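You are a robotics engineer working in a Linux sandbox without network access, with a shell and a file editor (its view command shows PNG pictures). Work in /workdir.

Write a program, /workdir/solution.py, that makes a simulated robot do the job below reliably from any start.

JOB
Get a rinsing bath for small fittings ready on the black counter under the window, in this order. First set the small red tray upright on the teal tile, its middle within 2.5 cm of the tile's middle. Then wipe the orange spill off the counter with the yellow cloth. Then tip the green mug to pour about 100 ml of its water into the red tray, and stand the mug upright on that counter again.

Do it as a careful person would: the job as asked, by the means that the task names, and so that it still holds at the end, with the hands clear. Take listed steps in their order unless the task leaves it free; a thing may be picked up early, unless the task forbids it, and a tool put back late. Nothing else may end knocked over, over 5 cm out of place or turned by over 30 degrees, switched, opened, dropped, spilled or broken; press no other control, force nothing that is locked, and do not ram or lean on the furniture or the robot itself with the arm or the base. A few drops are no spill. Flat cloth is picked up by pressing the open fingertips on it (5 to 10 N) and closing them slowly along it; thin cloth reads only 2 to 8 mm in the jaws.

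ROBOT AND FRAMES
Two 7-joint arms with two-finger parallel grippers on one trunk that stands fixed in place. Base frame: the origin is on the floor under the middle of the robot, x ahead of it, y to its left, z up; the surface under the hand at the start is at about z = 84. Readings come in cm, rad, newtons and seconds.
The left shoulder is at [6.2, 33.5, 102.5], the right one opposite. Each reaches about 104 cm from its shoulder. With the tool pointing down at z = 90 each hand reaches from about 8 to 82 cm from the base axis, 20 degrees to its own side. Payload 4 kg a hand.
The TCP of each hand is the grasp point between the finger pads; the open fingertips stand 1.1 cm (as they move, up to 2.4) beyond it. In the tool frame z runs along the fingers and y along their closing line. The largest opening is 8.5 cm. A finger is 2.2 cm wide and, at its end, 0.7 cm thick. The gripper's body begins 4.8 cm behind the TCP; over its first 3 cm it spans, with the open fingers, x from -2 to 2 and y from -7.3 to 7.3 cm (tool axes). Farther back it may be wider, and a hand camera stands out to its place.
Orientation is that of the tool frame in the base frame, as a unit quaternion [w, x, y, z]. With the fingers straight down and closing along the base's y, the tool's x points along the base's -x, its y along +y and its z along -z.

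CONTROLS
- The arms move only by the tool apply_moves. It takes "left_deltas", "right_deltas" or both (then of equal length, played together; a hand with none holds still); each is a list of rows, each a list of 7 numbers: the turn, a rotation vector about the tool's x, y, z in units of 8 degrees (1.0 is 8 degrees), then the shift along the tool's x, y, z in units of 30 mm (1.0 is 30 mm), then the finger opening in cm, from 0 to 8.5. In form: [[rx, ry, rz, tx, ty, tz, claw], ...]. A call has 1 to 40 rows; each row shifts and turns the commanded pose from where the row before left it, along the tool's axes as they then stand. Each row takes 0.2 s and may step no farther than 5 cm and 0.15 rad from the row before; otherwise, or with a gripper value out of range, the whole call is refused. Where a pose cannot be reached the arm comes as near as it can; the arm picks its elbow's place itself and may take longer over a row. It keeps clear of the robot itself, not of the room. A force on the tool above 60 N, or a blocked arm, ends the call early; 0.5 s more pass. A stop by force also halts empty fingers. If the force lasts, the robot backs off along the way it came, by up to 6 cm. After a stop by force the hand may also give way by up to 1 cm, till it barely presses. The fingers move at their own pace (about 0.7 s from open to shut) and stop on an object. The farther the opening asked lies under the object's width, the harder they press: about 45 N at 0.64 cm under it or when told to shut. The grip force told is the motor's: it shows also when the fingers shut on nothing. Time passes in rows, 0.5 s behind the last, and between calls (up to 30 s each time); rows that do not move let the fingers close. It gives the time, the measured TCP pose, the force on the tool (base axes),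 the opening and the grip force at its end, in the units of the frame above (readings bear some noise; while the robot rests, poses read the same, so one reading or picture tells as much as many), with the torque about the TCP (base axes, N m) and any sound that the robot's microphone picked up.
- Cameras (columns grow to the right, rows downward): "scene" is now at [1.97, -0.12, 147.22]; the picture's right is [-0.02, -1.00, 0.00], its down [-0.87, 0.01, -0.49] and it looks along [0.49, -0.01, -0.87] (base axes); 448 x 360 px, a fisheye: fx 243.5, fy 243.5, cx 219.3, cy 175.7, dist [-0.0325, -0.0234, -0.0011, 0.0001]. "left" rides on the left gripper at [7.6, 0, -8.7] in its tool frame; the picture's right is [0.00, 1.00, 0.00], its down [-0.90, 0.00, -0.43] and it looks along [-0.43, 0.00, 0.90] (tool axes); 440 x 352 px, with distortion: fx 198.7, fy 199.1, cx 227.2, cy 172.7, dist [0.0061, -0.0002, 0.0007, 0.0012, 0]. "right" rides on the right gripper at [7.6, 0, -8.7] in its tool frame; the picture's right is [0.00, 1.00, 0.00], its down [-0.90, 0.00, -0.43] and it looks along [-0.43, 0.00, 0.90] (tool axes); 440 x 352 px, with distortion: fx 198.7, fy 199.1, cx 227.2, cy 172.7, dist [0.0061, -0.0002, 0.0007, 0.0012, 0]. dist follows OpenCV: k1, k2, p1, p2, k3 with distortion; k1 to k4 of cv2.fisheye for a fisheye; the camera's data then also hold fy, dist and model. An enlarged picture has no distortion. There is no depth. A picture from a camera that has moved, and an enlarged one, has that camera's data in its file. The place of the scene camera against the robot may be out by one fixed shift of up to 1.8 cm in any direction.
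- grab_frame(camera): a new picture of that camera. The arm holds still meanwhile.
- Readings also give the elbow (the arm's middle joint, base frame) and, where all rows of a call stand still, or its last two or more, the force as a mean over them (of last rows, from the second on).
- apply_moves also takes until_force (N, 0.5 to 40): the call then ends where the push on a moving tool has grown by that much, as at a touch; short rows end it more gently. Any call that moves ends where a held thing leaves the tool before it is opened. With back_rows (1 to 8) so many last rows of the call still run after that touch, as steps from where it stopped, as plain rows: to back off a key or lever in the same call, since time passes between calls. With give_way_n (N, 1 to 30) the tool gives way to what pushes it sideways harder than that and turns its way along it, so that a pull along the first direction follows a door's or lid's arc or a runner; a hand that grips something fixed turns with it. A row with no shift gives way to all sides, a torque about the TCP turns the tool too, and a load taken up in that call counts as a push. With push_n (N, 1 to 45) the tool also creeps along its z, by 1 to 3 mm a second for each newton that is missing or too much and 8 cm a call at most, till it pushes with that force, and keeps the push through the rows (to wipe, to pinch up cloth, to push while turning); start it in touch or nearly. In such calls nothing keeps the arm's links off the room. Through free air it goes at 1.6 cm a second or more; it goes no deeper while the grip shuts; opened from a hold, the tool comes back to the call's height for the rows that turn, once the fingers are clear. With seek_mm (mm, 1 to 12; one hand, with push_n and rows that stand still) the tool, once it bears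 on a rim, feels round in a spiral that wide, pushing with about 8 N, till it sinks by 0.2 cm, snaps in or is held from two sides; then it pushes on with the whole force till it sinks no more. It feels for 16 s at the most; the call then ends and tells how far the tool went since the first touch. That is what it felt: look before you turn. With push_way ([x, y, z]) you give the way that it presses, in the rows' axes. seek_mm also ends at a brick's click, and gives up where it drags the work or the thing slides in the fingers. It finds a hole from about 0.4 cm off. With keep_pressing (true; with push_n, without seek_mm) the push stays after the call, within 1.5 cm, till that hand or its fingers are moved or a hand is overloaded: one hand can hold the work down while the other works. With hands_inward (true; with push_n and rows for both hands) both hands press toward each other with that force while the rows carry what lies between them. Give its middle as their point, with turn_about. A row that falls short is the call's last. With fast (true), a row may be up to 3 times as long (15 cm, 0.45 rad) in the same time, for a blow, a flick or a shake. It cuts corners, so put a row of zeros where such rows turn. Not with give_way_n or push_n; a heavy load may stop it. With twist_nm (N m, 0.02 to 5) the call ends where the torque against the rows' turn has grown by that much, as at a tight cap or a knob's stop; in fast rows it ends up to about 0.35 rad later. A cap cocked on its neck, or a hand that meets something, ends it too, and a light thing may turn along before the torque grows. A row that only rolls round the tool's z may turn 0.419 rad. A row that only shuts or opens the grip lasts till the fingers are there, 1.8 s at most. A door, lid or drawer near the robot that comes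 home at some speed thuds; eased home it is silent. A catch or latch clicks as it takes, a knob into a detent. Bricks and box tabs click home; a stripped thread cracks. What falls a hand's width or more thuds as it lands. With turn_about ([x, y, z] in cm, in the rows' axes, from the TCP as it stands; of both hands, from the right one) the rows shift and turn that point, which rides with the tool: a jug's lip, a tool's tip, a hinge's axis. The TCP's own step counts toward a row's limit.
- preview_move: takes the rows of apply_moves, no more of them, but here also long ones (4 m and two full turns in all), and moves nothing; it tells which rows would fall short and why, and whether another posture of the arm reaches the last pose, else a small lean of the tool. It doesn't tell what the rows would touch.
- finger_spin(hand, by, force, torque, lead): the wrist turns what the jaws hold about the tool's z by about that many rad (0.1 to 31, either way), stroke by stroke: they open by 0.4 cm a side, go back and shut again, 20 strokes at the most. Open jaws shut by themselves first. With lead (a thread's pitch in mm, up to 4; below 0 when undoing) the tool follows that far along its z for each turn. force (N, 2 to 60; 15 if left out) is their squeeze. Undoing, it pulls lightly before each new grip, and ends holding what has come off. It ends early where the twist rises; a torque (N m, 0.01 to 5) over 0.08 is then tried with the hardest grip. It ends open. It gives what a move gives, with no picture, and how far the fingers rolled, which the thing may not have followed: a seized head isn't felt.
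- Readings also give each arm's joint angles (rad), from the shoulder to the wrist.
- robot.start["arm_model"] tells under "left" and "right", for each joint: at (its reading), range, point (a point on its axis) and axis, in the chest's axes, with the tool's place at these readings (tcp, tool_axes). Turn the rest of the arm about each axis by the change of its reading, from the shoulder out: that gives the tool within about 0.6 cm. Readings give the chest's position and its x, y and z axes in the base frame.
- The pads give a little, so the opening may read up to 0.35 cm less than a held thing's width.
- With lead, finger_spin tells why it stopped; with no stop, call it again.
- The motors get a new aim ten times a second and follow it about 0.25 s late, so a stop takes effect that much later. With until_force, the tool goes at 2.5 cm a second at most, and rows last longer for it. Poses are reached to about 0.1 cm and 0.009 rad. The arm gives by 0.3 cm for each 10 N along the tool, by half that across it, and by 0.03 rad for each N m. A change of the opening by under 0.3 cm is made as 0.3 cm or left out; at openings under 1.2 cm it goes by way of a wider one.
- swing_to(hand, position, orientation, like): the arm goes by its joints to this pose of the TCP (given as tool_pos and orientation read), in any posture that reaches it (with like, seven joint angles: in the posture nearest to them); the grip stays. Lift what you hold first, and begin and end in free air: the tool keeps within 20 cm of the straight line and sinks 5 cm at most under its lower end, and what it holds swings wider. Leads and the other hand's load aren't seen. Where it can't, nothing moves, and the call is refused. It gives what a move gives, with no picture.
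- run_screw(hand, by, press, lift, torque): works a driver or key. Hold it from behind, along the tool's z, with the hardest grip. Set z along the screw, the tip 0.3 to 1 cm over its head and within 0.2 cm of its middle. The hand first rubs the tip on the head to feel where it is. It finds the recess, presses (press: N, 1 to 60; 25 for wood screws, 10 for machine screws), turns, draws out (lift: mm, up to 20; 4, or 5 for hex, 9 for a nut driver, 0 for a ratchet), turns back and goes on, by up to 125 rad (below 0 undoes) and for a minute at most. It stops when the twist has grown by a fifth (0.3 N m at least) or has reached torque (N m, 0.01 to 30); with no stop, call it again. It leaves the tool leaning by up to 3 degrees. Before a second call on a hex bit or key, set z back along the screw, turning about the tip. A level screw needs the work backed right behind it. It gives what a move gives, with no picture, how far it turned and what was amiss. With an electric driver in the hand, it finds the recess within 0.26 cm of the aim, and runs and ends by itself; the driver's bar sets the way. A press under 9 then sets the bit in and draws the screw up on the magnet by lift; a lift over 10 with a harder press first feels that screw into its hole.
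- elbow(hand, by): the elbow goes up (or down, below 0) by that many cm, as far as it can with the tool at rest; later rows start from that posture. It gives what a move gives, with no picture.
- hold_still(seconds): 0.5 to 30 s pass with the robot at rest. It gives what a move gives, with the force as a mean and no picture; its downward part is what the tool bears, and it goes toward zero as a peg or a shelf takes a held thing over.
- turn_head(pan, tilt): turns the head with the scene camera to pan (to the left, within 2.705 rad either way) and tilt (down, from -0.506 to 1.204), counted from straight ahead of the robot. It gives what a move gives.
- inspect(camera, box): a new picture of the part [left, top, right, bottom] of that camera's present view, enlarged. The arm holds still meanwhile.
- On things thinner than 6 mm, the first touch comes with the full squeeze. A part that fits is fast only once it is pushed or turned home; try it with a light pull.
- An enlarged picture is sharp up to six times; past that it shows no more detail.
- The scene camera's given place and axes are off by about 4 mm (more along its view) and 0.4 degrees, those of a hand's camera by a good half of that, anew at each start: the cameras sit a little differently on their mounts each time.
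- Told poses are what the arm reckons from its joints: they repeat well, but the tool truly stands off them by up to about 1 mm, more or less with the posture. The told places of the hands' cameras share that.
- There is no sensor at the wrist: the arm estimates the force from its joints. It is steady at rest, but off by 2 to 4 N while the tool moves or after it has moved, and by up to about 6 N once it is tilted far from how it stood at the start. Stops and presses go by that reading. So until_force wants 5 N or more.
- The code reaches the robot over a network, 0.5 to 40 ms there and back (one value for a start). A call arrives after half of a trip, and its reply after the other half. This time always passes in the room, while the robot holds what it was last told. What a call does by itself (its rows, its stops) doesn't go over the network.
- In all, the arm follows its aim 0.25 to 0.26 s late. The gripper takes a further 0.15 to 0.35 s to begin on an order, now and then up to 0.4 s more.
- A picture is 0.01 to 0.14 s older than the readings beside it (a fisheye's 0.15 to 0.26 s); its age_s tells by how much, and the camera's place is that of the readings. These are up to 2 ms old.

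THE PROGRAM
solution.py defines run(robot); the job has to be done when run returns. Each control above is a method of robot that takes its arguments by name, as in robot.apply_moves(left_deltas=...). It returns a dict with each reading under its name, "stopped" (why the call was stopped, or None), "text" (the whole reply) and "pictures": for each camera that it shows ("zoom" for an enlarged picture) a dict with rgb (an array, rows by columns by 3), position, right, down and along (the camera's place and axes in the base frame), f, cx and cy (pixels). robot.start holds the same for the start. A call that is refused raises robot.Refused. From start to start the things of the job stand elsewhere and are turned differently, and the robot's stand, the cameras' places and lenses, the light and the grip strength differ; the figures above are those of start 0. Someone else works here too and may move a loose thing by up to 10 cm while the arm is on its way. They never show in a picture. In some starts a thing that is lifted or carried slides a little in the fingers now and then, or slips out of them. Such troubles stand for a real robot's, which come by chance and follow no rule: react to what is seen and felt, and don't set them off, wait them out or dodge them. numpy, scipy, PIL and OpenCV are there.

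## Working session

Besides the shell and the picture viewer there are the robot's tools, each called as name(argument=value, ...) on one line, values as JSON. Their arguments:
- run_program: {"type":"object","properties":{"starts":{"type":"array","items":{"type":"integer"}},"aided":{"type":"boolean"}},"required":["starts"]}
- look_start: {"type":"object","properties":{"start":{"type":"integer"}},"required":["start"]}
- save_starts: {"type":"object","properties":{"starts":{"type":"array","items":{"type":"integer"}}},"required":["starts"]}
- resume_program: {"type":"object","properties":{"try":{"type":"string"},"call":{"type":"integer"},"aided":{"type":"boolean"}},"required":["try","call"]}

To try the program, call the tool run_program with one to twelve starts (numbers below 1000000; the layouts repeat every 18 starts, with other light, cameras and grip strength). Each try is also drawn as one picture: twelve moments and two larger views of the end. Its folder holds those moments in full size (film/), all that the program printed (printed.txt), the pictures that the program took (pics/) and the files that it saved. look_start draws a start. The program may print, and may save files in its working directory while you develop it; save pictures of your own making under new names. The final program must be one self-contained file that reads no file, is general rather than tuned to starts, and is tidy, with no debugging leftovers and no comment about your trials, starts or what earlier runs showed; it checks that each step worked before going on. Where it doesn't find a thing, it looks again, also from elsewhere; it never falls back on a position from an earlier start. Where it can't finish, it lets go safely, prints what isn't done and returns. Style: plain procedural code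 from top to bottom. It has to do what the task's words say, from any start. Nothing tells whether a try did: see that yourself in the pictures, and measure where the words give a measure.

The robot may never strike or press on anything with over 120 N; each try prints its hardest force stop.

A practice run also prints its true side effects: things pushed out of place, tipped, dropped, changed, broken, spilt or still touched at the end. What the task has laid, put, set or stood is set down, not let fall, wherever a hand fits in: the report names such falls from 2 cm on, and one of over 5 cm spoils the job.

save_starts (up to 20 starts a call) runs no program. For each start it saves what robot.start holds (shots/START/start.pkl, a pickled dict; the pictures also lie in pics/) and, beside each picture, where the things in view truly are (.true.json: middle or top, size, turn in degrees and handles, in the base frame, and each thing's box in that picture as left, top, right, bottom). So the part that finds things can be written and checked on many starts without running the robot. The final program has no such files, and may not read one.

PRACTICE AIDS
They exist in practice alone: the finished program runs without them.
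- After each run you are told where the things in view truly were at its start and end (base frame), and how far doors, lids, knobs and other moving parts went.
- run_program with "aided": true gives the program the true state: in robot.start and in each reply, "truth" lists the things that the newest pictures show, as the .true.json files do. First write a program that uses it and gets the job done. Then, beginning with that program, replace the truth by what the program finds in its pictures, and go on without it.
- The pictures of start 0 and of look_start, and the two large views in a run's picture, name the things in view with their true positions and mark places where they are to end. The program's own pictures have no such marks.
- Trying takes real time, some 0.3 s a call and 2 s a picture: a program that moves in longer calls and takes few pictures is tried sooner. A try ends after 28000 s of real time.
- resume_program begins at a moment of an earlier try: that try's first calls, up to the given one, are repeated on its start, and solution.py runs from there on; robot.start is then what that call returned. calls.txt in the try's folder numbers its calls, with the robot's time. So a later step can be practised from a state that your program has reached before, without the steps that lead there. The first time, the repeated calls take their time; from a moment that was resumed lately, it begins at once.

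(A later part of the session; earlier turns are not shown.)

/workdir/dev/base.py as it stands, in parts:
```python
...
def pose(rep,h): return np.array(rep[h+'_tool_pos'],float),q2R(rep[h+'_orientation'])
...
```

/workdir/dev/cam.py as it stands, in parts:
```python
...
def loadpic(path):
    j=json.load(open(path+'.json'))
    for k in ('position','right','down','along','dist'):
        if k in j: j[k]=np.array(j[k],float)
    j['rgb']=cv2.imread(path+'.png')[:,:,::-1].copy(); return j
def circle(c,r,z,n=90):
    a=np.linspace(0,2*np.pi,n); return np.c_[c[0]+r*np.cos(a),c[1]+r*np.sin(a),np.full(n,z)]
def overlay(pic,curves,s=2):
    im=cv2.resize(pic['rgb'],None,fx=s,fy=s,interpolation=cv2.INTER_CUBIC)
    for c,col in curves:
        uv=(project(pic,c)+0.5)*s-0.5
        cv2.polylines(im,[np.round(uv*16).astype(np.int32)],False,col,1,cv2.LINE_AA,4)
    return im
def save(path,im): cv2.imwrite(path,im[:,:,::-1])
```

```bash
mkdir -p /workdir/src && cd /workdir/src && cat > a_head.py <<'EOF'
"""Set the red tray on the teal tile, wipe up the orange spill, pour 100 ml from the green mug.

Lengths are in cm, angles in rad. A pose is a pair (position, rotation matrix) in the base frame.
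"""
import itertools

import cv2
import numpy as np
from scipy.optimize import brentq, least_squares
from scipy.spatial.transform import Rotation

COUNTER_Z, COUNTER_DEPTH = 84.0, 60.0
TILE_HALF, TILE_HEIGHT = (10.0, 5.0), 0.9
TRAY_RIM_HALF, TRAY_FOOT_HALF, TRAY_WALL_HALF, TRAY_HEIGHT = (7.5, 5.5), (6.9, 4.9), (6.85, 4.85), 3.5
MUG_RIM, MUG_FOOT, MUG_HEIGHT, MUG_WALL, MUG_FLOOR = 5.0, 4.6, 12.0, 0.28, 0.5
HANDLE_LINE = [(5.6, 10.3), (6.6, 10.3), (7.6, 10.2), (8.5, 9.6), (8.7, 8.4), (8.6, 7.0), (8.3, 5.6),
               (7.5, 4.5), (6.4, 3.9), (5.4, 3.6)]  # (from the axis, above the foot)
WANTED_ML = 100.0

SIDE = {"left": 1, "right": -1}
UPPER_ARM, FOREARM, WRIST_TO_TCP = 42.07, 31.44, 30.95
CAMERA_IN_TOOL = np.array([7.6, 0.0, -8.7])
CAMERA_AXES_IN_TOOL = {"right": [0, 1, 0], "down": [-0.903, 0, -0.429], "along": [-0.429, 0, 0.903]}

# Hue range (degrees) and least saturation, after white balance.
COLOURS = {"red": (-20, 14, 0.40), "warm": (15, 62, 0.30), "green": (85, 158, 0.24),
           "teal": (163, 205, 0.30), "blue": (208, 235, 0.40)}

UP = np.array([0.0, 0.0, 1.0])
rad = np.radians
state = {}


# ---------------------------------------------------------------- geometry

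def turn(vector):
    return Rotation.from_rotvec(vector).as_matrix()


def turn_vector(matrix):
    return Rotation.from_matrix(matrix).as_rotvec()


def heading(angle):
    return np.array([np.cos(angle), np.sin(angle), 0.0])


def bearing(vector):
    return np.arctan2(vector[1], vector[0])


def wrap(angle, period=2 * np.pi):
    return (angle + period / 2) % period - period / 2


def on_counter(place, height=0.0):
    return np.array([place[0], place[1], COUNTER_Z + height])


def gap(a, b):
    return float(np.hypot(a[0] - b[0], a[1] - b[1]))


def compose(outer, inner):
    return outer[0] + outer[1] @ inner[0], outer[1] @ inner[1]


def inverse(pose):
    return -pose[1].T @ pose[0], pose[1].T


def raised(pose, height):
    return pose[0] + height * UP, pose[1]


def standing(place, height=0.0):
    """Pose of the foot of an upright thing at place = (x, y, yaw)."""
    return on_counter(place, height), turn(place[2] * UP)


def placed(pose, points):
    return pose[0] + np.asarray(points) @ pose[1].T


def leaning_tool(toward, lean):
    """Tool pointing down, leaned so that it also points along a heading, with the camera on that side."""
    z = np.sin(lean) * heading(toward) - np.cos(lean) * UP
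    x = np.cos(lean) * heading(toward) + np.sin(lean) * UP
    return np.column_stack([x, np.cross(z, x), z])


def ring(radius, z, count=48):
    a = np.linspace(0, 2 * np.pi, count, endpoint=False)
    return np.column_stack([radius * np.cos(a), radius * np.sin(a), np.full(count, z)])


def rounded_box(half, corner, z):
    a = np.linspace(0, np.pi / 2, 5)
    quarter = np.column_stack([half[0] - corner + corner * np.cos(a), half[1] - corner + corner * np.sin(a),
                               np.full(5, z)])
    return np.vstack([quarter * [sx, sy, 1] for sx in (1, -1) for sy in (1, -1)])


TILE_SHAPE = rounded_box(TILE_HALF, 0.05, TILE_HEIGHT)
TRAY_SHAPE = np.vstack([rounded_box(TRAY_RIM_HALF, 1.3, TRAY_HEIGHT), rounded_box(TRAY_RIM_HALF, 1.3, TRAY_HEIGHT - 0.3),
                        rounded_box(TRAY_FOOT_HALF, 0.9, 0.2)])
MUG_SHAPE = np.vstack([ring(MUG_RIM, MUG_HEIGHT), ring(MUG_FOOT, 0.0)])
HANDLE_SHAPE = np.array([(r, 0.0, z) for r, z in HANDLE_LINE])


EOF
cat > b_vision.py <<'EOF'
# ---------------------------------------------------------------- pictures

def project(picture, points):
    d = np.asarray(points, float) - picture["position"]
    x, y, z = d @ picture["right"], d @ picture["down"], d @ picture["along"]
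    k = picture.get("dist")
    if picture.get("model") == "fisheye":
        r = np.hypot(x, y) + 1e-9
        t = np.arctan2(r, z)
        scale = t * (1 + k[0] * t ** 2 + k[1] * t ** 4 + k[2] * t ** 6 + k[3] * t ** 8) / r
        a, b = x * scale, y * scale
    else:
        a, b = x / np.maximum(z, 0.5), y / np.maximum(z, 0.5)
        if k is not None:
            r2 = np.minimum(a * a + b * b, 4.0)
            scale = 1 + k[0] * r2 + k[1] * r2 ** 2 + k[4] * r2 ** 3
            a, b = (a * scale + 2 * k[2] * a * b + k[3] * (r2 + 2 * a * a),
                    b * scale + 2 * k[3] * a * b + k[2] * (r2 + 2 * b * b))
    return np.stack([picture["cx"] + picture["f"] * a, picture["cy"] + picture.get("fy", picture["f"]) * b], -1)


def on_level(picture, pixels, z):
    """Where the rays of these pixels meet the level z; rays that don't point down land far away."""
    a = (pixels[..., 0] - picture["cx"]) / picture["f"]
    b = (pixels[..., 1] - picture["cy"]) / picture.get("fy", picture["f"])
    if picture.get("model") == "fisheye":
        k, r = picture["dist"], np.hypot(a, b) + 1e-9
        t = r
        for _ in range(6):
            t = np.minimum(r / (1 + k[0] * t ** 2 + k[1] * t ** 4 + k[2] * t ** 6 + k[3] * t ** 8), 1.4)
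        a, b = a * np.tan(t) / r, b * np.tan(t) / r
    rays = a[..., None] * picture["right"] + b[..., None] * picture["down"] + picture["along"]
    return picture["position"] + rays * ((z - picture["position"][2]) / np.minimum(rays[..., 2], -1e-3))[..., None]


def sample(image, pixels):
    pixels = np.asarray(pixels, np.float32)
    flat = pixels if pixels.ndim == 3 else pixels[None]
    values = cv2.remap(image.astype(np.float32), flat[..., 0], flat[..., 1], cv2.INTER_LINEAR)
    return values if pixels.ndim == 3 else values[0]


def in_view(picture, pixels, margin=2):
    rows, columns = picture["rgb"].shape[:2]
    return np.all((pixels >= margin) & (pixels <= [columns - 1 - margin, rows - 1 - margin]), axis=-1)


def hue_saturation_value(picture):
    """The picture in HSV, white-balanced on its grey parts."""
    if "hsv" not in picture:
        rgb = cv2.GaussianBlur(np.asarray(picture["rgb"], np.float32) / 255, (0, 0), 0.8)
        raw = cv2.cvtColor(rgb, cv2.COLOR_RGB2HSV)
        grey = (raw[..., 1] < 0.33) & (raw[..., 2] > 0.1) & (raw[..., 2] < 0.5)
        white = np.median(rgb[grey], axis=0) if grey.sum() > 500 else np.ones(3)
        picture["hsv"] = cv2.cvtColor((rgb * white.mean() / white).astype(np.float32), cv2.COLOR_RGB2HSV)
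    return picture["hsv"]


def colour_mask(picture, colour):
    low, high, saturation = COLOURS[colour]
    h, s, v = np.moveaxis(hue_saturation_value(picture), -1, 0)
    mask = ((h - low) % 360 <= high - low) & (s > saturation) & (s * v > 0.045)
    if colour != "green" and mask.sum() > 20:
        mask &= s * v > 0.3 * np.percentile((s * v)[mask], 75)  # leaves out mirror images in the counter
    return cv2.morphologyEx(mask.astype(np.uint8), cv2.MORPH_OPEN, np.ones((2, 2), np.uint8), anchor=(0, 0)) & mask


def blobs(picture, colour, height, near=None, within=20.0):
    """Patches of a colour over the counter, largest first, as (mask, middle, area in cm2) at that height."""
    mask = colour_mask(picture, colour)
    count, labels = cv2.connectedComponents(mask)
    found = []
    for label in range(1, count):
        rows, columns = np.nonzero(labels == label)
        if len(rows) < 4:
            continue
        pixels = np.column_stack([columns, rows]).astype(float)
        points = on_level(picture, pixels, COUNTER_Z + height)
        across = on_level(picture, pixels + [1, 0], COUNTER_Z + height) - points
        along = on_level(picture, pixels + [0, 1], COUNTER_Z + height) - points
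        areas = np.abs(np.cross(across, along)[:, 2]) + 1e-9
        middle = np.average(points, axis=0, weights=areas)
        if -height - 4 < wall_distance(middle) < COUNTER_DEPTH + 4 and (near is None or gap(middle, near) < within):
            found.append((labels == label, middle, areas.sum()))
    return sorted(found, key=lambda blob: -blob[2])


def wall_distance(points):
    slope, offset = state["wall"]
    points = np.asarray(points)
    return (offset + slope * points[..., 1] - points[..., 0]) / np.hypot(1, slope)


def find_wall(picture):
    """The line x = offset + slope * y where the dark counter meets the pale wall."""
    xs, ys = np.arange(55, 135, 0.5), np.arange(-50, 51, 2.0)
    grid = np.stack([*np.meshgrid(xs, ys), np.full((len(ys), len(xs)), COUNTER_Z)], -1)
    hsv = sample(hue_saturation_value(picture), project(picture, grid))
    bright = np.log(hsv[..., 2] + 0.03)
    bright[hsv[..., 1] > 0.35] = np.percentile(bright, 20)
    bright[:, xs > 125] = np.minimum(bright[:, xs > 125], np.percentile(bright, 70))
    total = np.cumsum(bright, axis=1)
    span, index = 12, np.arange(12, len(xs) - 12)
    step = (total[:, index + span] - 2 * total[:, index] + total[:, index - span]) / span
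    best = (-np.inf, 0.0, 0.0)
    for slope in np.arange(-0.3, 0.301, 0.01):
        shifted = np.array([np.interp(xs[index] + slope * y, xs[index], row) for y, row in zip(ys, step)])
        score = np.percentile(shifted, 35, axis=0)
        best = max(best, (score.max(), slope, xs[index][score.argmax()]))
    return best[1:] if best[0] > 0.2 else None


def outline(picture, mask):
    contours, _ = cv2.findContours(mask.astype(np.uint8), cv2.RETR_EXTERNAL, cv2.CHAIN_APPROX_NONE)
    pixels = np.vstack([c[:, 0] for c in contours]).astype(float)
    pixels = pixels[in_view(picture, pixels)]
    return pixels[::max(1, len(pixels) // 300)]


def outside_by(picture, points, pixels):
    """How far (px) each pixel lies outside the silhouette of a convex body."""
    corners = project(picture, points)
    hull = corners[cv2.convexHull(corners.astype(np.float32), returnPoints=False)[:, 0]]
    edges = np.roll(hull, -1, axis=0) - hull
    normals = np.column_stack([edges[:, 1], -edges[:, 0]]) / (np.linalg.norm(edges, axis=1)[:, None] + 1e-9)
    return (pixels @ normals.T - np.sum(normals * hull, axis=1)).max(axis=1) + 0.5


def fit_silhouette(picture, mask, body, guesses, prior=None):
    """Fit body(parameters) to a mask's outline. Gives the parameters and the share of the silhouette that is borne out."""
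    pixels = outline(picture, mask)
    if len(pixels) < 12:
        return np.array(guesses[0], float), 0.0
    per_cm = picture["f"] / np.linalg.norm(body(guesses[0]).mean(axis=0) - picture["position"])
    fine = max(0.7, 0.08 * per_cm)

    def misfit(parameters):
        residuals = outside_by(picture, body(parameters), pixels)
        return residuals if prior is None else np.concatenate([residuals, prior(parameters)])

    fits = []
    for guess in guesses:
        for scale in (max(2.0, per_cm), fine):
            result = least_squares(misfit, guess, loss="cauchy", f_scale=scale, max_nfev=30)
            guess = result.x
        beyond = np.mean(result.fun[:len(pixels)] > 4 * fine)
        fits.append((result.cost * (1 + 2 * beyond), len(fits), result.x))
    best = min(fits)[2]
    matched = pixels[np.abs(outside_by(picture, body(best), pixels)) < 2.5 * fine] - project(picture, body(best)).mean(axis=0)
    sectors = np.unique(np.floor(np.arctan2(matched[:, 1], matched[:, 0]) / rad(15)))
    return best, len(sectors) / 24


def find_box(picture, colour, shape, height, near=None):
    """Place (x, y, yaw) of the tile or the tray, standing at this height over the counter."""
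    patches = [b for b in blobs(picture, colour, height + shape[:, 2].max(), near) if b[2] > 4]
    if not patches:
        return None
    patches = [b for b in patches if gap(b[1], patches[0][1]) < 22]
    middle = np.average([b[1] for b in patches], axis=0, weights=[b[2] for b in patches])
    guesses = [[middle[0], middle[1], yaw] for yaw in rad([0, 30, 60, 90, 120, 150])]
    if near is not None:
        guesses.append(near[:3])
    place, share = fit_silhouette(picture, np.any([b[0] for b in patches], axis=0),
                                  lambda p: placed(standing(p, height), shape), guesses)
    place[2] = wrap(place[2], np.pi)
    state["share"] = share
    return place if share > 0.28 else None


def find_tile(picture, near=None):
    return find_box(picture, "teal", TILE_SHAPE, 0.0, near)


def find_tray(picture, near=None, height=0.0):
    return find_box(picture, "red", TRAY_SHAPE, height, near)


def mug_mask(picture, near=None):
    patches = [b for b in blobs(picture, "green", MUG_HEIGHT / 2, near, 25.0) if b[2] > 2]
    patches = [b for b in patches if gap(b[1], patches[0][1]) < 16]
    if sum(b[2] for b in patches) < 25:
        return None, None
    return (np.any([b[0] for b in patches], axis=0),
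            np.average([b[1] for b in patches], axis=0, weights=[b[2] for b in patches]))


def find_mug(picture, near=None):
    """Place (x, y, way of the handle) of the mug standing on the counter."""
    mask, middle = mug_mask(picture, near)
    if mask is None:
        return None
    guesses = [middle[:2]] + [middle[:2] + 2.5 * heading(a)[:2] for a in rad([0, 90, 180, 270])]
    axis, share = fit_silhouette(picture, mask, lambda p: on_counter(p) + MUG_SHAPE, guesses)
    state["share"] = share
    if share < 0.45:
        return None
    ways, scores = rad(np.arange(0, 360, 3.0)), []
    for way in ways:
        pixels = project(picture, placed(standing([*axis, way]), HANDLE_SHAPE))
        showing = (outside_by(picture, on_counter(axis) + MUG_SHAPE, pixels) > 1.5) & in_view(picture, pixels)
        expected = 0.1 if near is not None and abs(wrap(way - near[2])) < 0.2 else 0.0
        scores.append(np.sum((sample(mask, pixels) - 0.15) * showing) + expected)
    scores = np.convolve(np.tile(scores, 3), np.ones(3), "same")[len(ways):-len(ways)]
    return np.array([*axis, wrap(ways[scores.argmax()])])


EOF
cd ../dev; cat > L.py <<'EOF'
import glob, pickle, json
for f in sorted(glob.glob('/workdir/src/[a-y]_*.py')): exec(compile(open(f).read(),f,'exec'))
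from cam import loadpic, overlay, save
np.set_printoptions(precision=2,suppress=True,linewidth=170)
def pics(run): return [f[:-4] for f in sorted(glob.glob(f'/workdir/runs/{run}*/pics/*.png'))]
EOF
cat > t3.py <<'EOF'
from L import *
state['wall']=(0,90.)
P=[loadpic(f) for f in pics('003') if 'zoom' in f]
def multi(views,colour,body,x0,height):
    px=[outline(p,blobs(p,colour,height)[0][0]) for p in views]
    def res(x): return np.concatenate([outside_by(p,body(x,k),q) for k,(p,q) in enumerate(zip(views,px))])
    for s in (4,0.8): r=least_squares(res,x0,loss='cauchy',f_scale=s); x0=r.x
    print(r.x, np.median(np.abs(r.fun))); return r.x
multi(P[:3],'green',lambda x,k: on_counter(x[2+2*k:])+np.vstack([ring(x[0],12),ring(x[1],0)]),[5,4.6]+[61.1,6.9]*3,6)
def tray(x): return np.vstack([rounded_box(x[0:2],x[2],3.5),rounded_box(x[0:2],x[2],3.2),rounded_box(x[3:5],x[5],0.2)])
multi(P[3:],'red',lambda x,k: placed(standing([x[6],x[7],-np.pi/2]),tray(x)),[7.5,5.5,1.3,6.9,4.9,.9,80.1,-35.2],3)
state['wall']=(0,95.)
Q=pics('006')
multi([loadpic(Q[i]) for i in (6,7)],'red',lambda x,k: placed(standing([x[6],x[7],-np.pi/2]),tray(x)),[7.5,5.5,1.3,6.9,4.9,.9,74.9,-46.1],3)
multi([loadpic(Q[i]) for i in (28,)],'red',lambda x,k: placed(standing([x[6],x[7],rad(-5)],.9),tray(x)),[7.5,5.5,1.3,6.9,4.9,.9,58.1,-29.2],3)
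# tilted mug from the side
for f,g in [(Q[i],0) for i in (15,19,25)]:
    p=loadpic(f)
    def body(x,k): return placed((x[1:4],turn([x[4],x[5],0])),np.vstack([ring(5,12),ring(x[0],0)]))
    multi([p],'green',body,np.array([4.6,58,-16,89,1.0,0]),9)
for i in range(18):
    s=pickle.load(open(f'../shots/{i}/start.pkl','rb'))
    T={o['name']:o for c in ('scene','left','right') for o in json.load(open(f'../shots/{i}/pics/000_{c}.true.json'))['things']}
    p=s['pictures']['scene']; w=find_wall(p); state['wall']=w or (0,T['window counter']['top'][0]+32)
    out=[i,None if w is None else np.array([w[0],w[1]-T['window counter']['top'][0]])]
    for n,fn in (('wall tile',find_tile),('tag tray',find_tray),('mug',find_mug)):
        o=T[n]; a=rad(o['yaw']); t=np.array([*o['centre'][:2],a])
        if n=='mug': t=t+[2.15*np.cos(a),2.15*np.sin(a),np.pi]
        e=fn(p)
        if e is not None: e=e-t; e[2]=np.degrees(wrap(e[2],np.pi*(2 if n=='mug' else 1))); e=e.round(1)
        out+=[e,round(state['share'],2)]
    print(*out)
EOF
time python3 t3.py
```

```text
[ 4.99  4.3  60.94  6.94 60.82  6.99 62.27  6.98] 0.5749480685582711
[  7.62   5.66   1.91   6.9    4.88   0.92  80.14 -35.36] 0.3809387821739634
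[  7.44   5.41   1.64   6.99  -4.09   0.9   75.04 -46.1 ] 0.4682492412255499
[  7.34   5.4    1.52   0.79  -1.76   0.9   58.31 -29.29] 0.34645852345113326
[  3.99  55.89 -13.37  91.93   1.24   0.7 ] 0.6699182502554208
[  4.13  57.62 -13.13  92.43   1.29   0.47] 0.6536844716149801
[  4.06  57.93 -13.22  95.69   1.29   0.05] 0.6073617611336886
0 [-0.01 30.5 ] [ 1.2  0.3 -0.1] 1.0 [ 2.1 -0.1  0.8] 1.0 [   8.1    0.7 -140. ] 0.54
1 [-0.11 28.  ] [ 1.3 -0.2  0.5] 1.0 [ 2.6 -1.4  0.5] 1.0 [3.2 0.  5. ] 0.71
2 [ 0.11 34.  ] [ 1.5 -1.  -1.1] 1.0 [ 2.5 -0.9  0.6] 1.0 [  2.3  -0.5 148. ] 0.71
3 [ 0.  32.5] [ 0.8  0.  -0.1] 1.0 [2.1 0.1 0.4] 0.88 [  1.1  -1.9 178. ] 0.62
4 [-0.05 31.5 ] [ 1.1 -0.2  0.7] 1.0 [ 2.  -0.1  2.5] 1.0 [1.5 0.4 1. ] 0.96
5 [ 0.02 31.  ] [ 1.3 -0.3 -0.2] 1.0 [ 1.4 -0.9  0. ] 1.0 None 0.42
6 [ 0.11 35.5 ] [1.  0.3 0. ] 1.0 [1.9 0.3 2.7] 1.0 [ 1.   0.2 -1. ] 0.83
7 [-0.05 31.  ] [ 0.4 -0.4  0.9] 1.0 [ 1.4 -0.9  2.2] 1.0 [1.3 0.  1. ] 0.92
8 [ 0.01 30.  ] [0.6 0.5 0.2] 1.0 [1.  0.2 1.4] 1.0 [1.  0.8 0. ] 1.0
9 [ 0.  32.5] [ 1.  -1.3 -0.3] 1.0 [ 3.  -1.4  0.8] 1.0 [   3.2   -0.8 -171. ] 1.0
10 [-0.02 30.5 ] [2.2 0.6 1. ] 1.0 [ 2.8 -0.4  2. ] 1.0 None 0.17
11 [-0.04 32.  ] [ 0.9  0.8 -0.1] 1.0 [ 2.3 -0.9  0.4] 1.0 [ 2.   0.4 -3. ] 1.0
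12 [-0.06 33.  ] [ 1.6 -0.4 -0.7] 1.0 [ 2.8  0.3 -1.1] 1.0 [2.9 0.4 0. ] 0.88
13 [ 0.01 31.5 ] [ 1.  -0.4  0.1] 1.0 [ 1.8 -1.   1.3] 1.0 [ 2.5 -0.7  2. ] 0.88
14 [-0.04 33.  ] [1.6 0.1 0.5] 1.0 [1.9 0.  1.1] 1.0 [   1.     0.7 -156. ] 0.62
15 [ 0.02 34.  ] [ 2.2 -0.5 -0.2] 1.0 [ 3.2 -0.4 -0.3] 1.0 [ 3.3  0.5 -1. ] 0.83
16 [ 0.12 32.  ] [1.9 0.3 0.7] 1.0 [ 1.7  0.6 -0. ] 1.0 [ 1.5  0.4 -5. ] 0.88
17 [ 0. 30.] [0.8 0.3 0.9] 1.0 [1.4 0.  1.7] 1.0 [0.9 0.9 2. ] 0.88
real	0m7.106s
user	0m7.110s
sys	0m0.228s
```

```bash
cd /workdir/src && python3 - <<'EOF'
s=open('a_head.py').read()
s=s.replace("(7.5, 5.5), (6.9, 4.9), (6.85, 4.85), 3.5","(7.45, 5.45), (6.95, 4.95), (6.82, 4.82), 3.5")
s=s.replace("5.0, 4.6, 12.0, 0.28, 0.5","5.0, 4.25, 12.0, 0.3, 0.5\nMUG_TAPER = np.arctan((MUG_RIM - MUG_FOOT) / MUG_HEIGHT)")
s=s.replace("""TRAY_SHAPE = np.vstack([rounded_box(TRAY_RIM_HALF, 1.3, TRAY_HEIGHT), rounded_box(TRAY_RIM_HALF, 1.3, TRAY_HEIGHT - 0.3),
                        rounded_box(TRAY_FOOT_HALF, 0.9, 0.2)])""","""TRAY_SHAPE = np.vstack([rounded_box(TRAY_RIM_HALF, 1.6, TRAY_HEIGHT),
                        rounded_box(TRAY_RIM_HALF, 1.6, TRAY_HEIGHT - 0.3), rounded_box(TRAY_FOOT_HALF, 1.0, 0.2)])""")
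open('a_head.py','w').write(s)
s=open('b_vision.py').read()
a=s.index('def find_wall'); b=s.index('def outline')
s=s[:a]+'''def find_wall(picture):
    """Slope and offset of the line x = offset + slope * y where the dark counter meets the pale wall."""
    xs, ys = np.arange(55, 130, 0.5), np.arange(-50, 51, 2.0)
    grid = np.stack([*np.meshgrid(xs, ys), np.full((len(ys), len(xs)), COUNTER_Z)], -1)
    hsv = sample(hue_saturation_value(picture), project(picture, grid))
    bright = np.log(hsv[..., 2] + 0.03)
    bright[hsv[..., 1] > 0.35] = np.percentile(bright, 20)
    total = np.cumsum(bright, axis=1)
    inner = np.arange(16, len(xs) - 16)
    step = sum((total[:, inner + n] - 2 * total[:, inner] + total[:, inner - n]) / n for n in (3, 16)) / 2
    best = (-np.inf, 0.0, 0.0)
    for slope in np.arange(-0.3, 0.301, 0.01):
        shifted = np.array([np.interp(xs[inner] + slope * y, xs[inner], row) for y, row in zip(ys, step)])
        score = np.clip(shifted, 0, 0.8).mean(axis=0)
        best = max(best, (score.max(), slope, xs[inner][score.argmax()]))
    return best[1:] if best[0] > 0.2 else None


'''+s[b:]
s+='''def inner_radius(height):
    return MUG_FOOT - MUG_WALL + height * np.tan(MUG_TAPER)


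def water_ml(level):
    low, high = inner_radius(MUG_FLOOR), inner_radius(level)
    return np.pi * (level - MUG_FLOOR) * (low * low + low * high + high * high) / 3


def kept_ml(tilt):
    """What the mug holds when tilted that far."""
    heights = np.linspace(MUG_FLOOR, MUG_HEIGHT, 200)
    radii = inner_radius(heights)
    edge = np.clip((inner_radius(MUG_HEIGHT) - (MUG_HEIGHT - heights) / np.tan(tilt)) / radii, -1, 1)
    return np.mean(radii ** 2 * (np.arccos(edge) - edge * np.sqrt(1 - edge ** 2))) * (MUG_HEIGHT - MUG_FLOOR)


def tilt_keeping(ml):
    return brentq(lambda tilt: kept_ml(tilt) - np.clip(ml, 5, 600), 0.01, 1.57)


def fit_rim(picture, mask, pose):
    """The mug's pose, shifted so that its silhouette fits."""
    shift, share = fit_silhouette(picture, mask, lambda d: placed(pose, MUG_SHAPE) + d, [np.zeros(3)])
    return (pose[0] + shift, pose[1]), share


def fit_water(picture, pose):
    """Middle of the water's surface and its level in a nearly upright mug, from the edge between grey and green."""
    rgb = cv2.GaussianBlur(np.asarray(picture["rgb"], np.float32), (0, 0), 1.0)
    greenness = (2 * rgb[..., 1] - rgb[..., 0] - rgb[..., 2]) / (rgb.sum(axis=-1) + 20)
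    opening = placed(pose, ring(MUG_RIM - MUG_WALL - 0.25, MUG_HEIGHT))
    spokes = ring(1.0, 0.0, 72)

    def across_edge(middle, level, offsets):
        pixels = project(picture, middle + (inner_radius(level) + offsets)[None, :, None] * spokes[:, None])
        seen = outside_by(picture, opening, pixels.reshape(-1, 2)).reshape(len(spokes), -1) < 0
        return pixels, sample(greenness, pixels), seen & in_view(picture, pixels)

    def contrast(level):
        _, green, seen = across_edge(placed(pose, level * UP), level, np.array([-0.8, -0.4, -0.15, 0.15, 0.4, 0.8]))
        return np.sum((green * [-1, -1, -1, 1, 1, 1]).sum(axis=1).clip(0) * seen.all(axis=1))

    level = max(np.arange(1.0, 10.0, 0.1), key=contrast)
    middle = placed(pose, level * UP)
    for span in (1.0, 0.4):
        offsets = np.arange(-span, span + 0.01, 0.02)
        pixels, green, seen = across_edge(middle, level, offsets)
        rise = cv2.GaussianBlur(np.gradient(green, axis=1), (21, 1), 3)
        spoke, at = np.arange(len(spokes)), np.clip((rise * seen).argmax(axis=1), 8, len(offsets) - 9)
        strength = (green[spoke, at + 8] - green[spoke, at - 8]) * seen[spoke, at - 8] * seen[spoke, at + 8]
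        edge = pixels[spoke, at][strength > max(0.08, 0.4 * np.percentile(strength, 85))]
        if len(edge) < 14:
            return None

        def misfit(p):
            on_axis = placed(pose, p[2] * UP)
            radii = np.linalg.norm((on_level(picture, edge, on_axis[2]) - on_axis)[:, :2] - p[:2], axis=1)
            return np.concatenate([radii - inner_radius(p[2]), 0.03 * p[:2]])

        result = least_squares(misfit, [*(middle - placed(pose, level * UP))[:2], level], loss="cauchy", f_scale=0.04)
        level = result.x[2]
        middle = placed(pose, level * UP) + [*result.x[:2], 0]
    state["edge"] = (len(edge), np.median(np.abs(result.fun)))
    return (middle, level) if np.sum(np.abs(result.fun[:-2]) < 0.08) >= 14 else None


def gauge_mug(picture, pose):
    """Refined pose of a nearly upright mug and the water in it (ml), or None."""
    mask, _ = mug_mask(picture, pose[0])
    if mask is None:
        return None
    for _ in range(3):
        pose, share = fit_rim(picture, mask, pose)
        water = fit_water(picture, pose) if share > 0.35 else None
        if water is None:
            return None
        mouth = placed(pose, MUG_HEIGHT * UP)
        axis = (mouth - water[0]) / np.linalg.norm(mouth - water[0])
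        pose = mouth - MUG_HEIGHT * axis, turn(np.cross(pose[1][:, 2], axis)) @ pose[1]
    state["level"] = water[1]
    return pose, water_ml(water[1])


'''
open('b_vision.py','w').write(s)
EOF
cd ../dev; cat > t4.py <<'EOF'
from L import *
W=[]
for i in range(18):
    s=pickle.load(open(f'../shots/{i}/start.pkl','rb'))
    c=[o for o in json.load(open(f'../shots/{i}/pics/000_scene.true.json'))['things'] if o['name']=='window counter'][0]['top']
    w=find_wall(s['pictures']['scene']); W.append([w[0],w[1]-c[0]] if w else [np.nan]*2)
print(np.array(W).T)
ims=[]
def show(f,pose):
    p=loadpic(f); r=gauge_mug(p,pose)
    if r is None: print(f[-12:],None); return
    print(f[-12:],r[0][0],np.degrees(r[0][1][:2,2]),round(r[1],1),round(state['level'],2),state['edge'])
    ims.append(overlay(p,[(placed(r[0],ring(5,12)),(255,0,0)),(placed(r[0],ring(inner_radius(state['level']),state['level'])),(255,255,0))],1)[:351,:440])
state['wall']=(0,90.)
for f in [f for f in pics('003') if 'zoom' in f][:2]: show(f,standing([61.1,6.9,0]))
state['wall']=(0,95.)
Q=pics('006')
show(Q[11],standing([63.24,-4.83,0])); show(Q[12],standing([63.24,-4.83,0])); show(Q[13],standing([63.24,-4.83,0],2)); show(Q[26],standing([58,-16.3,0],1.9)); show(Q[27],standing([63.24,-4.83,0]))
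ims=ims[1:7]
save('../viz/t.png',np.vstack([np.hstack(ims[:3]),np.hstack(ims[3:6])]))
print([(a,round(kept_ml(rad(a)))) for a in range(35,90,5)])
EOF
python3 t4.py
```

```text
[[-0.01 -0.14  0.12  0.    0.    0.01  0.1   0.    0.    0.01 -0.01  0.   -0.01  0.   -0.08  0.01  0.13  0.  ]
 [30.5  26.5  35.   31.5  31.   31.5  35.5  30.5  30.   33.   31.5  31.5  32.   31.5  30.5  33.   34.   30.  ]]
ics/002_zoom [60.93  6.94 84.02] [-0.2   0.01] 196.0 4.21 (37, np.float64(0.005914684067976239))
ics/004_zoom [60.89  6.99 83.93] [-0.49 -0.03] 195.5 4.21 (42, np.float64(0.018916766590626466))
cs/031_right [63.33 -4.82 83.79] [ 1.02 -0.28] 269.5 5.51 (46, np.float64(0.011943698944488546))
cs/035_right [63.51 -4.5  83.79] [ 0.21 -1.08] 262.2 5.38 (28, np.float64(0.007402968242611774))
cs/038_right [63.72 -3.43 85.78] [-1.03 -6.85] 266.7 5.46 (26, np.float64(0.009550578656338793))
cs/071_right None
cs/077_right [63.54 -4.24 83.69] [ 0.58 -0.11] 141.3 3.22 (44, np.float64(0.0170899374906881))Traceback (most recent call last):
  File "/workdir/dev/t4.py", line 20, in <module>
    save('../viz/t.png',np.vstack([np.hstack(ims[:3]),np.hstack(ims[3:6])]))
                        ~~~~~~~~~^^^^^^^^^^^^^^^^^^^^^^^^^^^^^^^^^^^^^^^^^^
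    return _nx.concatenate(arrs, 0, dtype=dtype, casting=casting)
           ~~~~~~~~~~~~~~~^^^^^^^^^^^^^^^^^^^^^^^^^^^^^^^^^^^^^^^
ValueError: all the input array dimensions except for the concatenation axis must match exactly, but along dimension 1, the array at index 0 has size 1320 and the array at index 1 has size 880
```

View /workdir/viz/t.png

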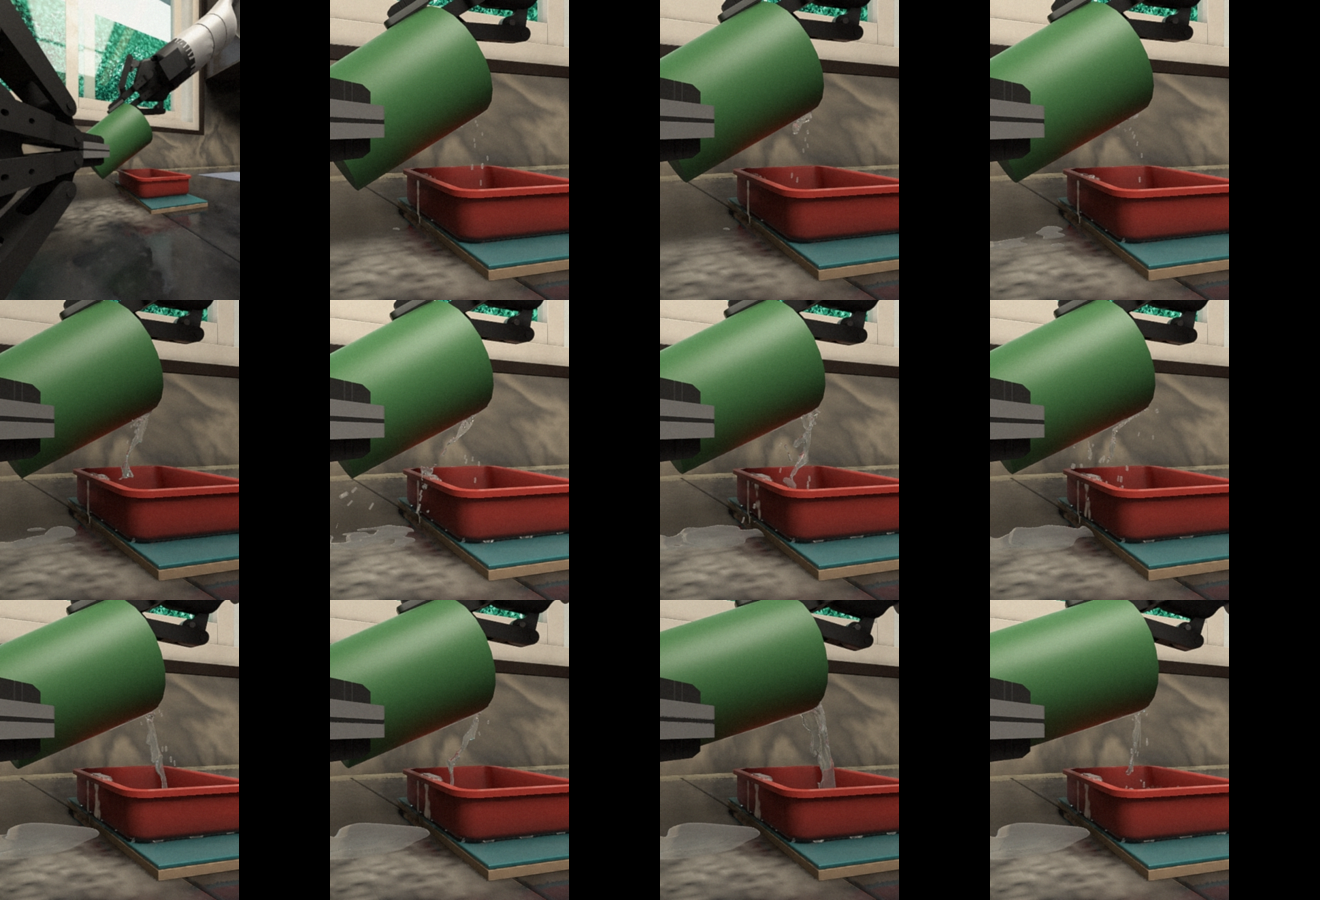

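```bash
cd /workdir/dev; python3 - <<'EOF'
s=open('/workdir/src/b_vision.py').read()
s=s.replace('''        a, b = a * np.tan(t) / r, b * np.tan(t) / r
''','''        a, b = a * np.tan(t) / r, b * np.tan(t) / r
    elif picture.get("dist") is not None:
        flat = np.stack([a, b], -1).reshape(-1, 1, 2)
        a, b = cv2.undistortPoints(flat, np.eye(3), np.asarray(picture["dist"], float))[:, 0].T.reshape(2, *a.shape)
''')
open('/workdir/src/b_vision.py','w').write(s)
EOF
cat > t5.py <<'EOF'
from L import *
state['wall']=(0,95.)
Q=pics('006'); ims=[]
for f,pose in ((Q[13],standing([63.24,-4.83,0],2)),(Q[26],standing([58,-16.3,0],1.9))):
    p=loadpic(f); mask,_=mug_mask(p,pose[0]); q,share=fit_rim(p,mask,pose); print(q[0],share,fit_water(p,q),state.get('edge'))
    r=gauge_mug(p,pose); q=r[0] if r else q; lv=state['level'] if r else 3.2
    im=overlay(p,[(placed(q,ring(5,12)),(255,0,0)),(placed(q,ring(inner_radius(lv),lv)),(255,255,0))],2)
    for u,v in outline(p,mask): cv2.circle(im,(int(u*2),int(v*2)),1,(255,0,255),-1)
    ims.append(im[120:640,380:880])
save('../viz/t.png',np.hstack(ims))
print([(a,round(kept_ml(rad(a)))) for a in range(35,90,5)])
EOF
python3 t5.py
```

```text
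[63.61 -4.69 85.34] 0.7083333333333334 (array([63.6 , -4.13, 91.01]), np.float64(5.670131991702056)) (29, np.float64(0.008156605934325434))
[ 58.15 -16.35  84.84] 0.5416666666666666 (array([ 58.36, -15.59,  88.19]), np.float64(3.3539028733303464)) (28, np.float64(0.015410355493714167))
[(35, 467), (40, 428), (45, 384), (50, 333), (55, 273), (60, 211), (65, 154), (70, 104), (75, 60), (80, 26), (85, 3)]
```

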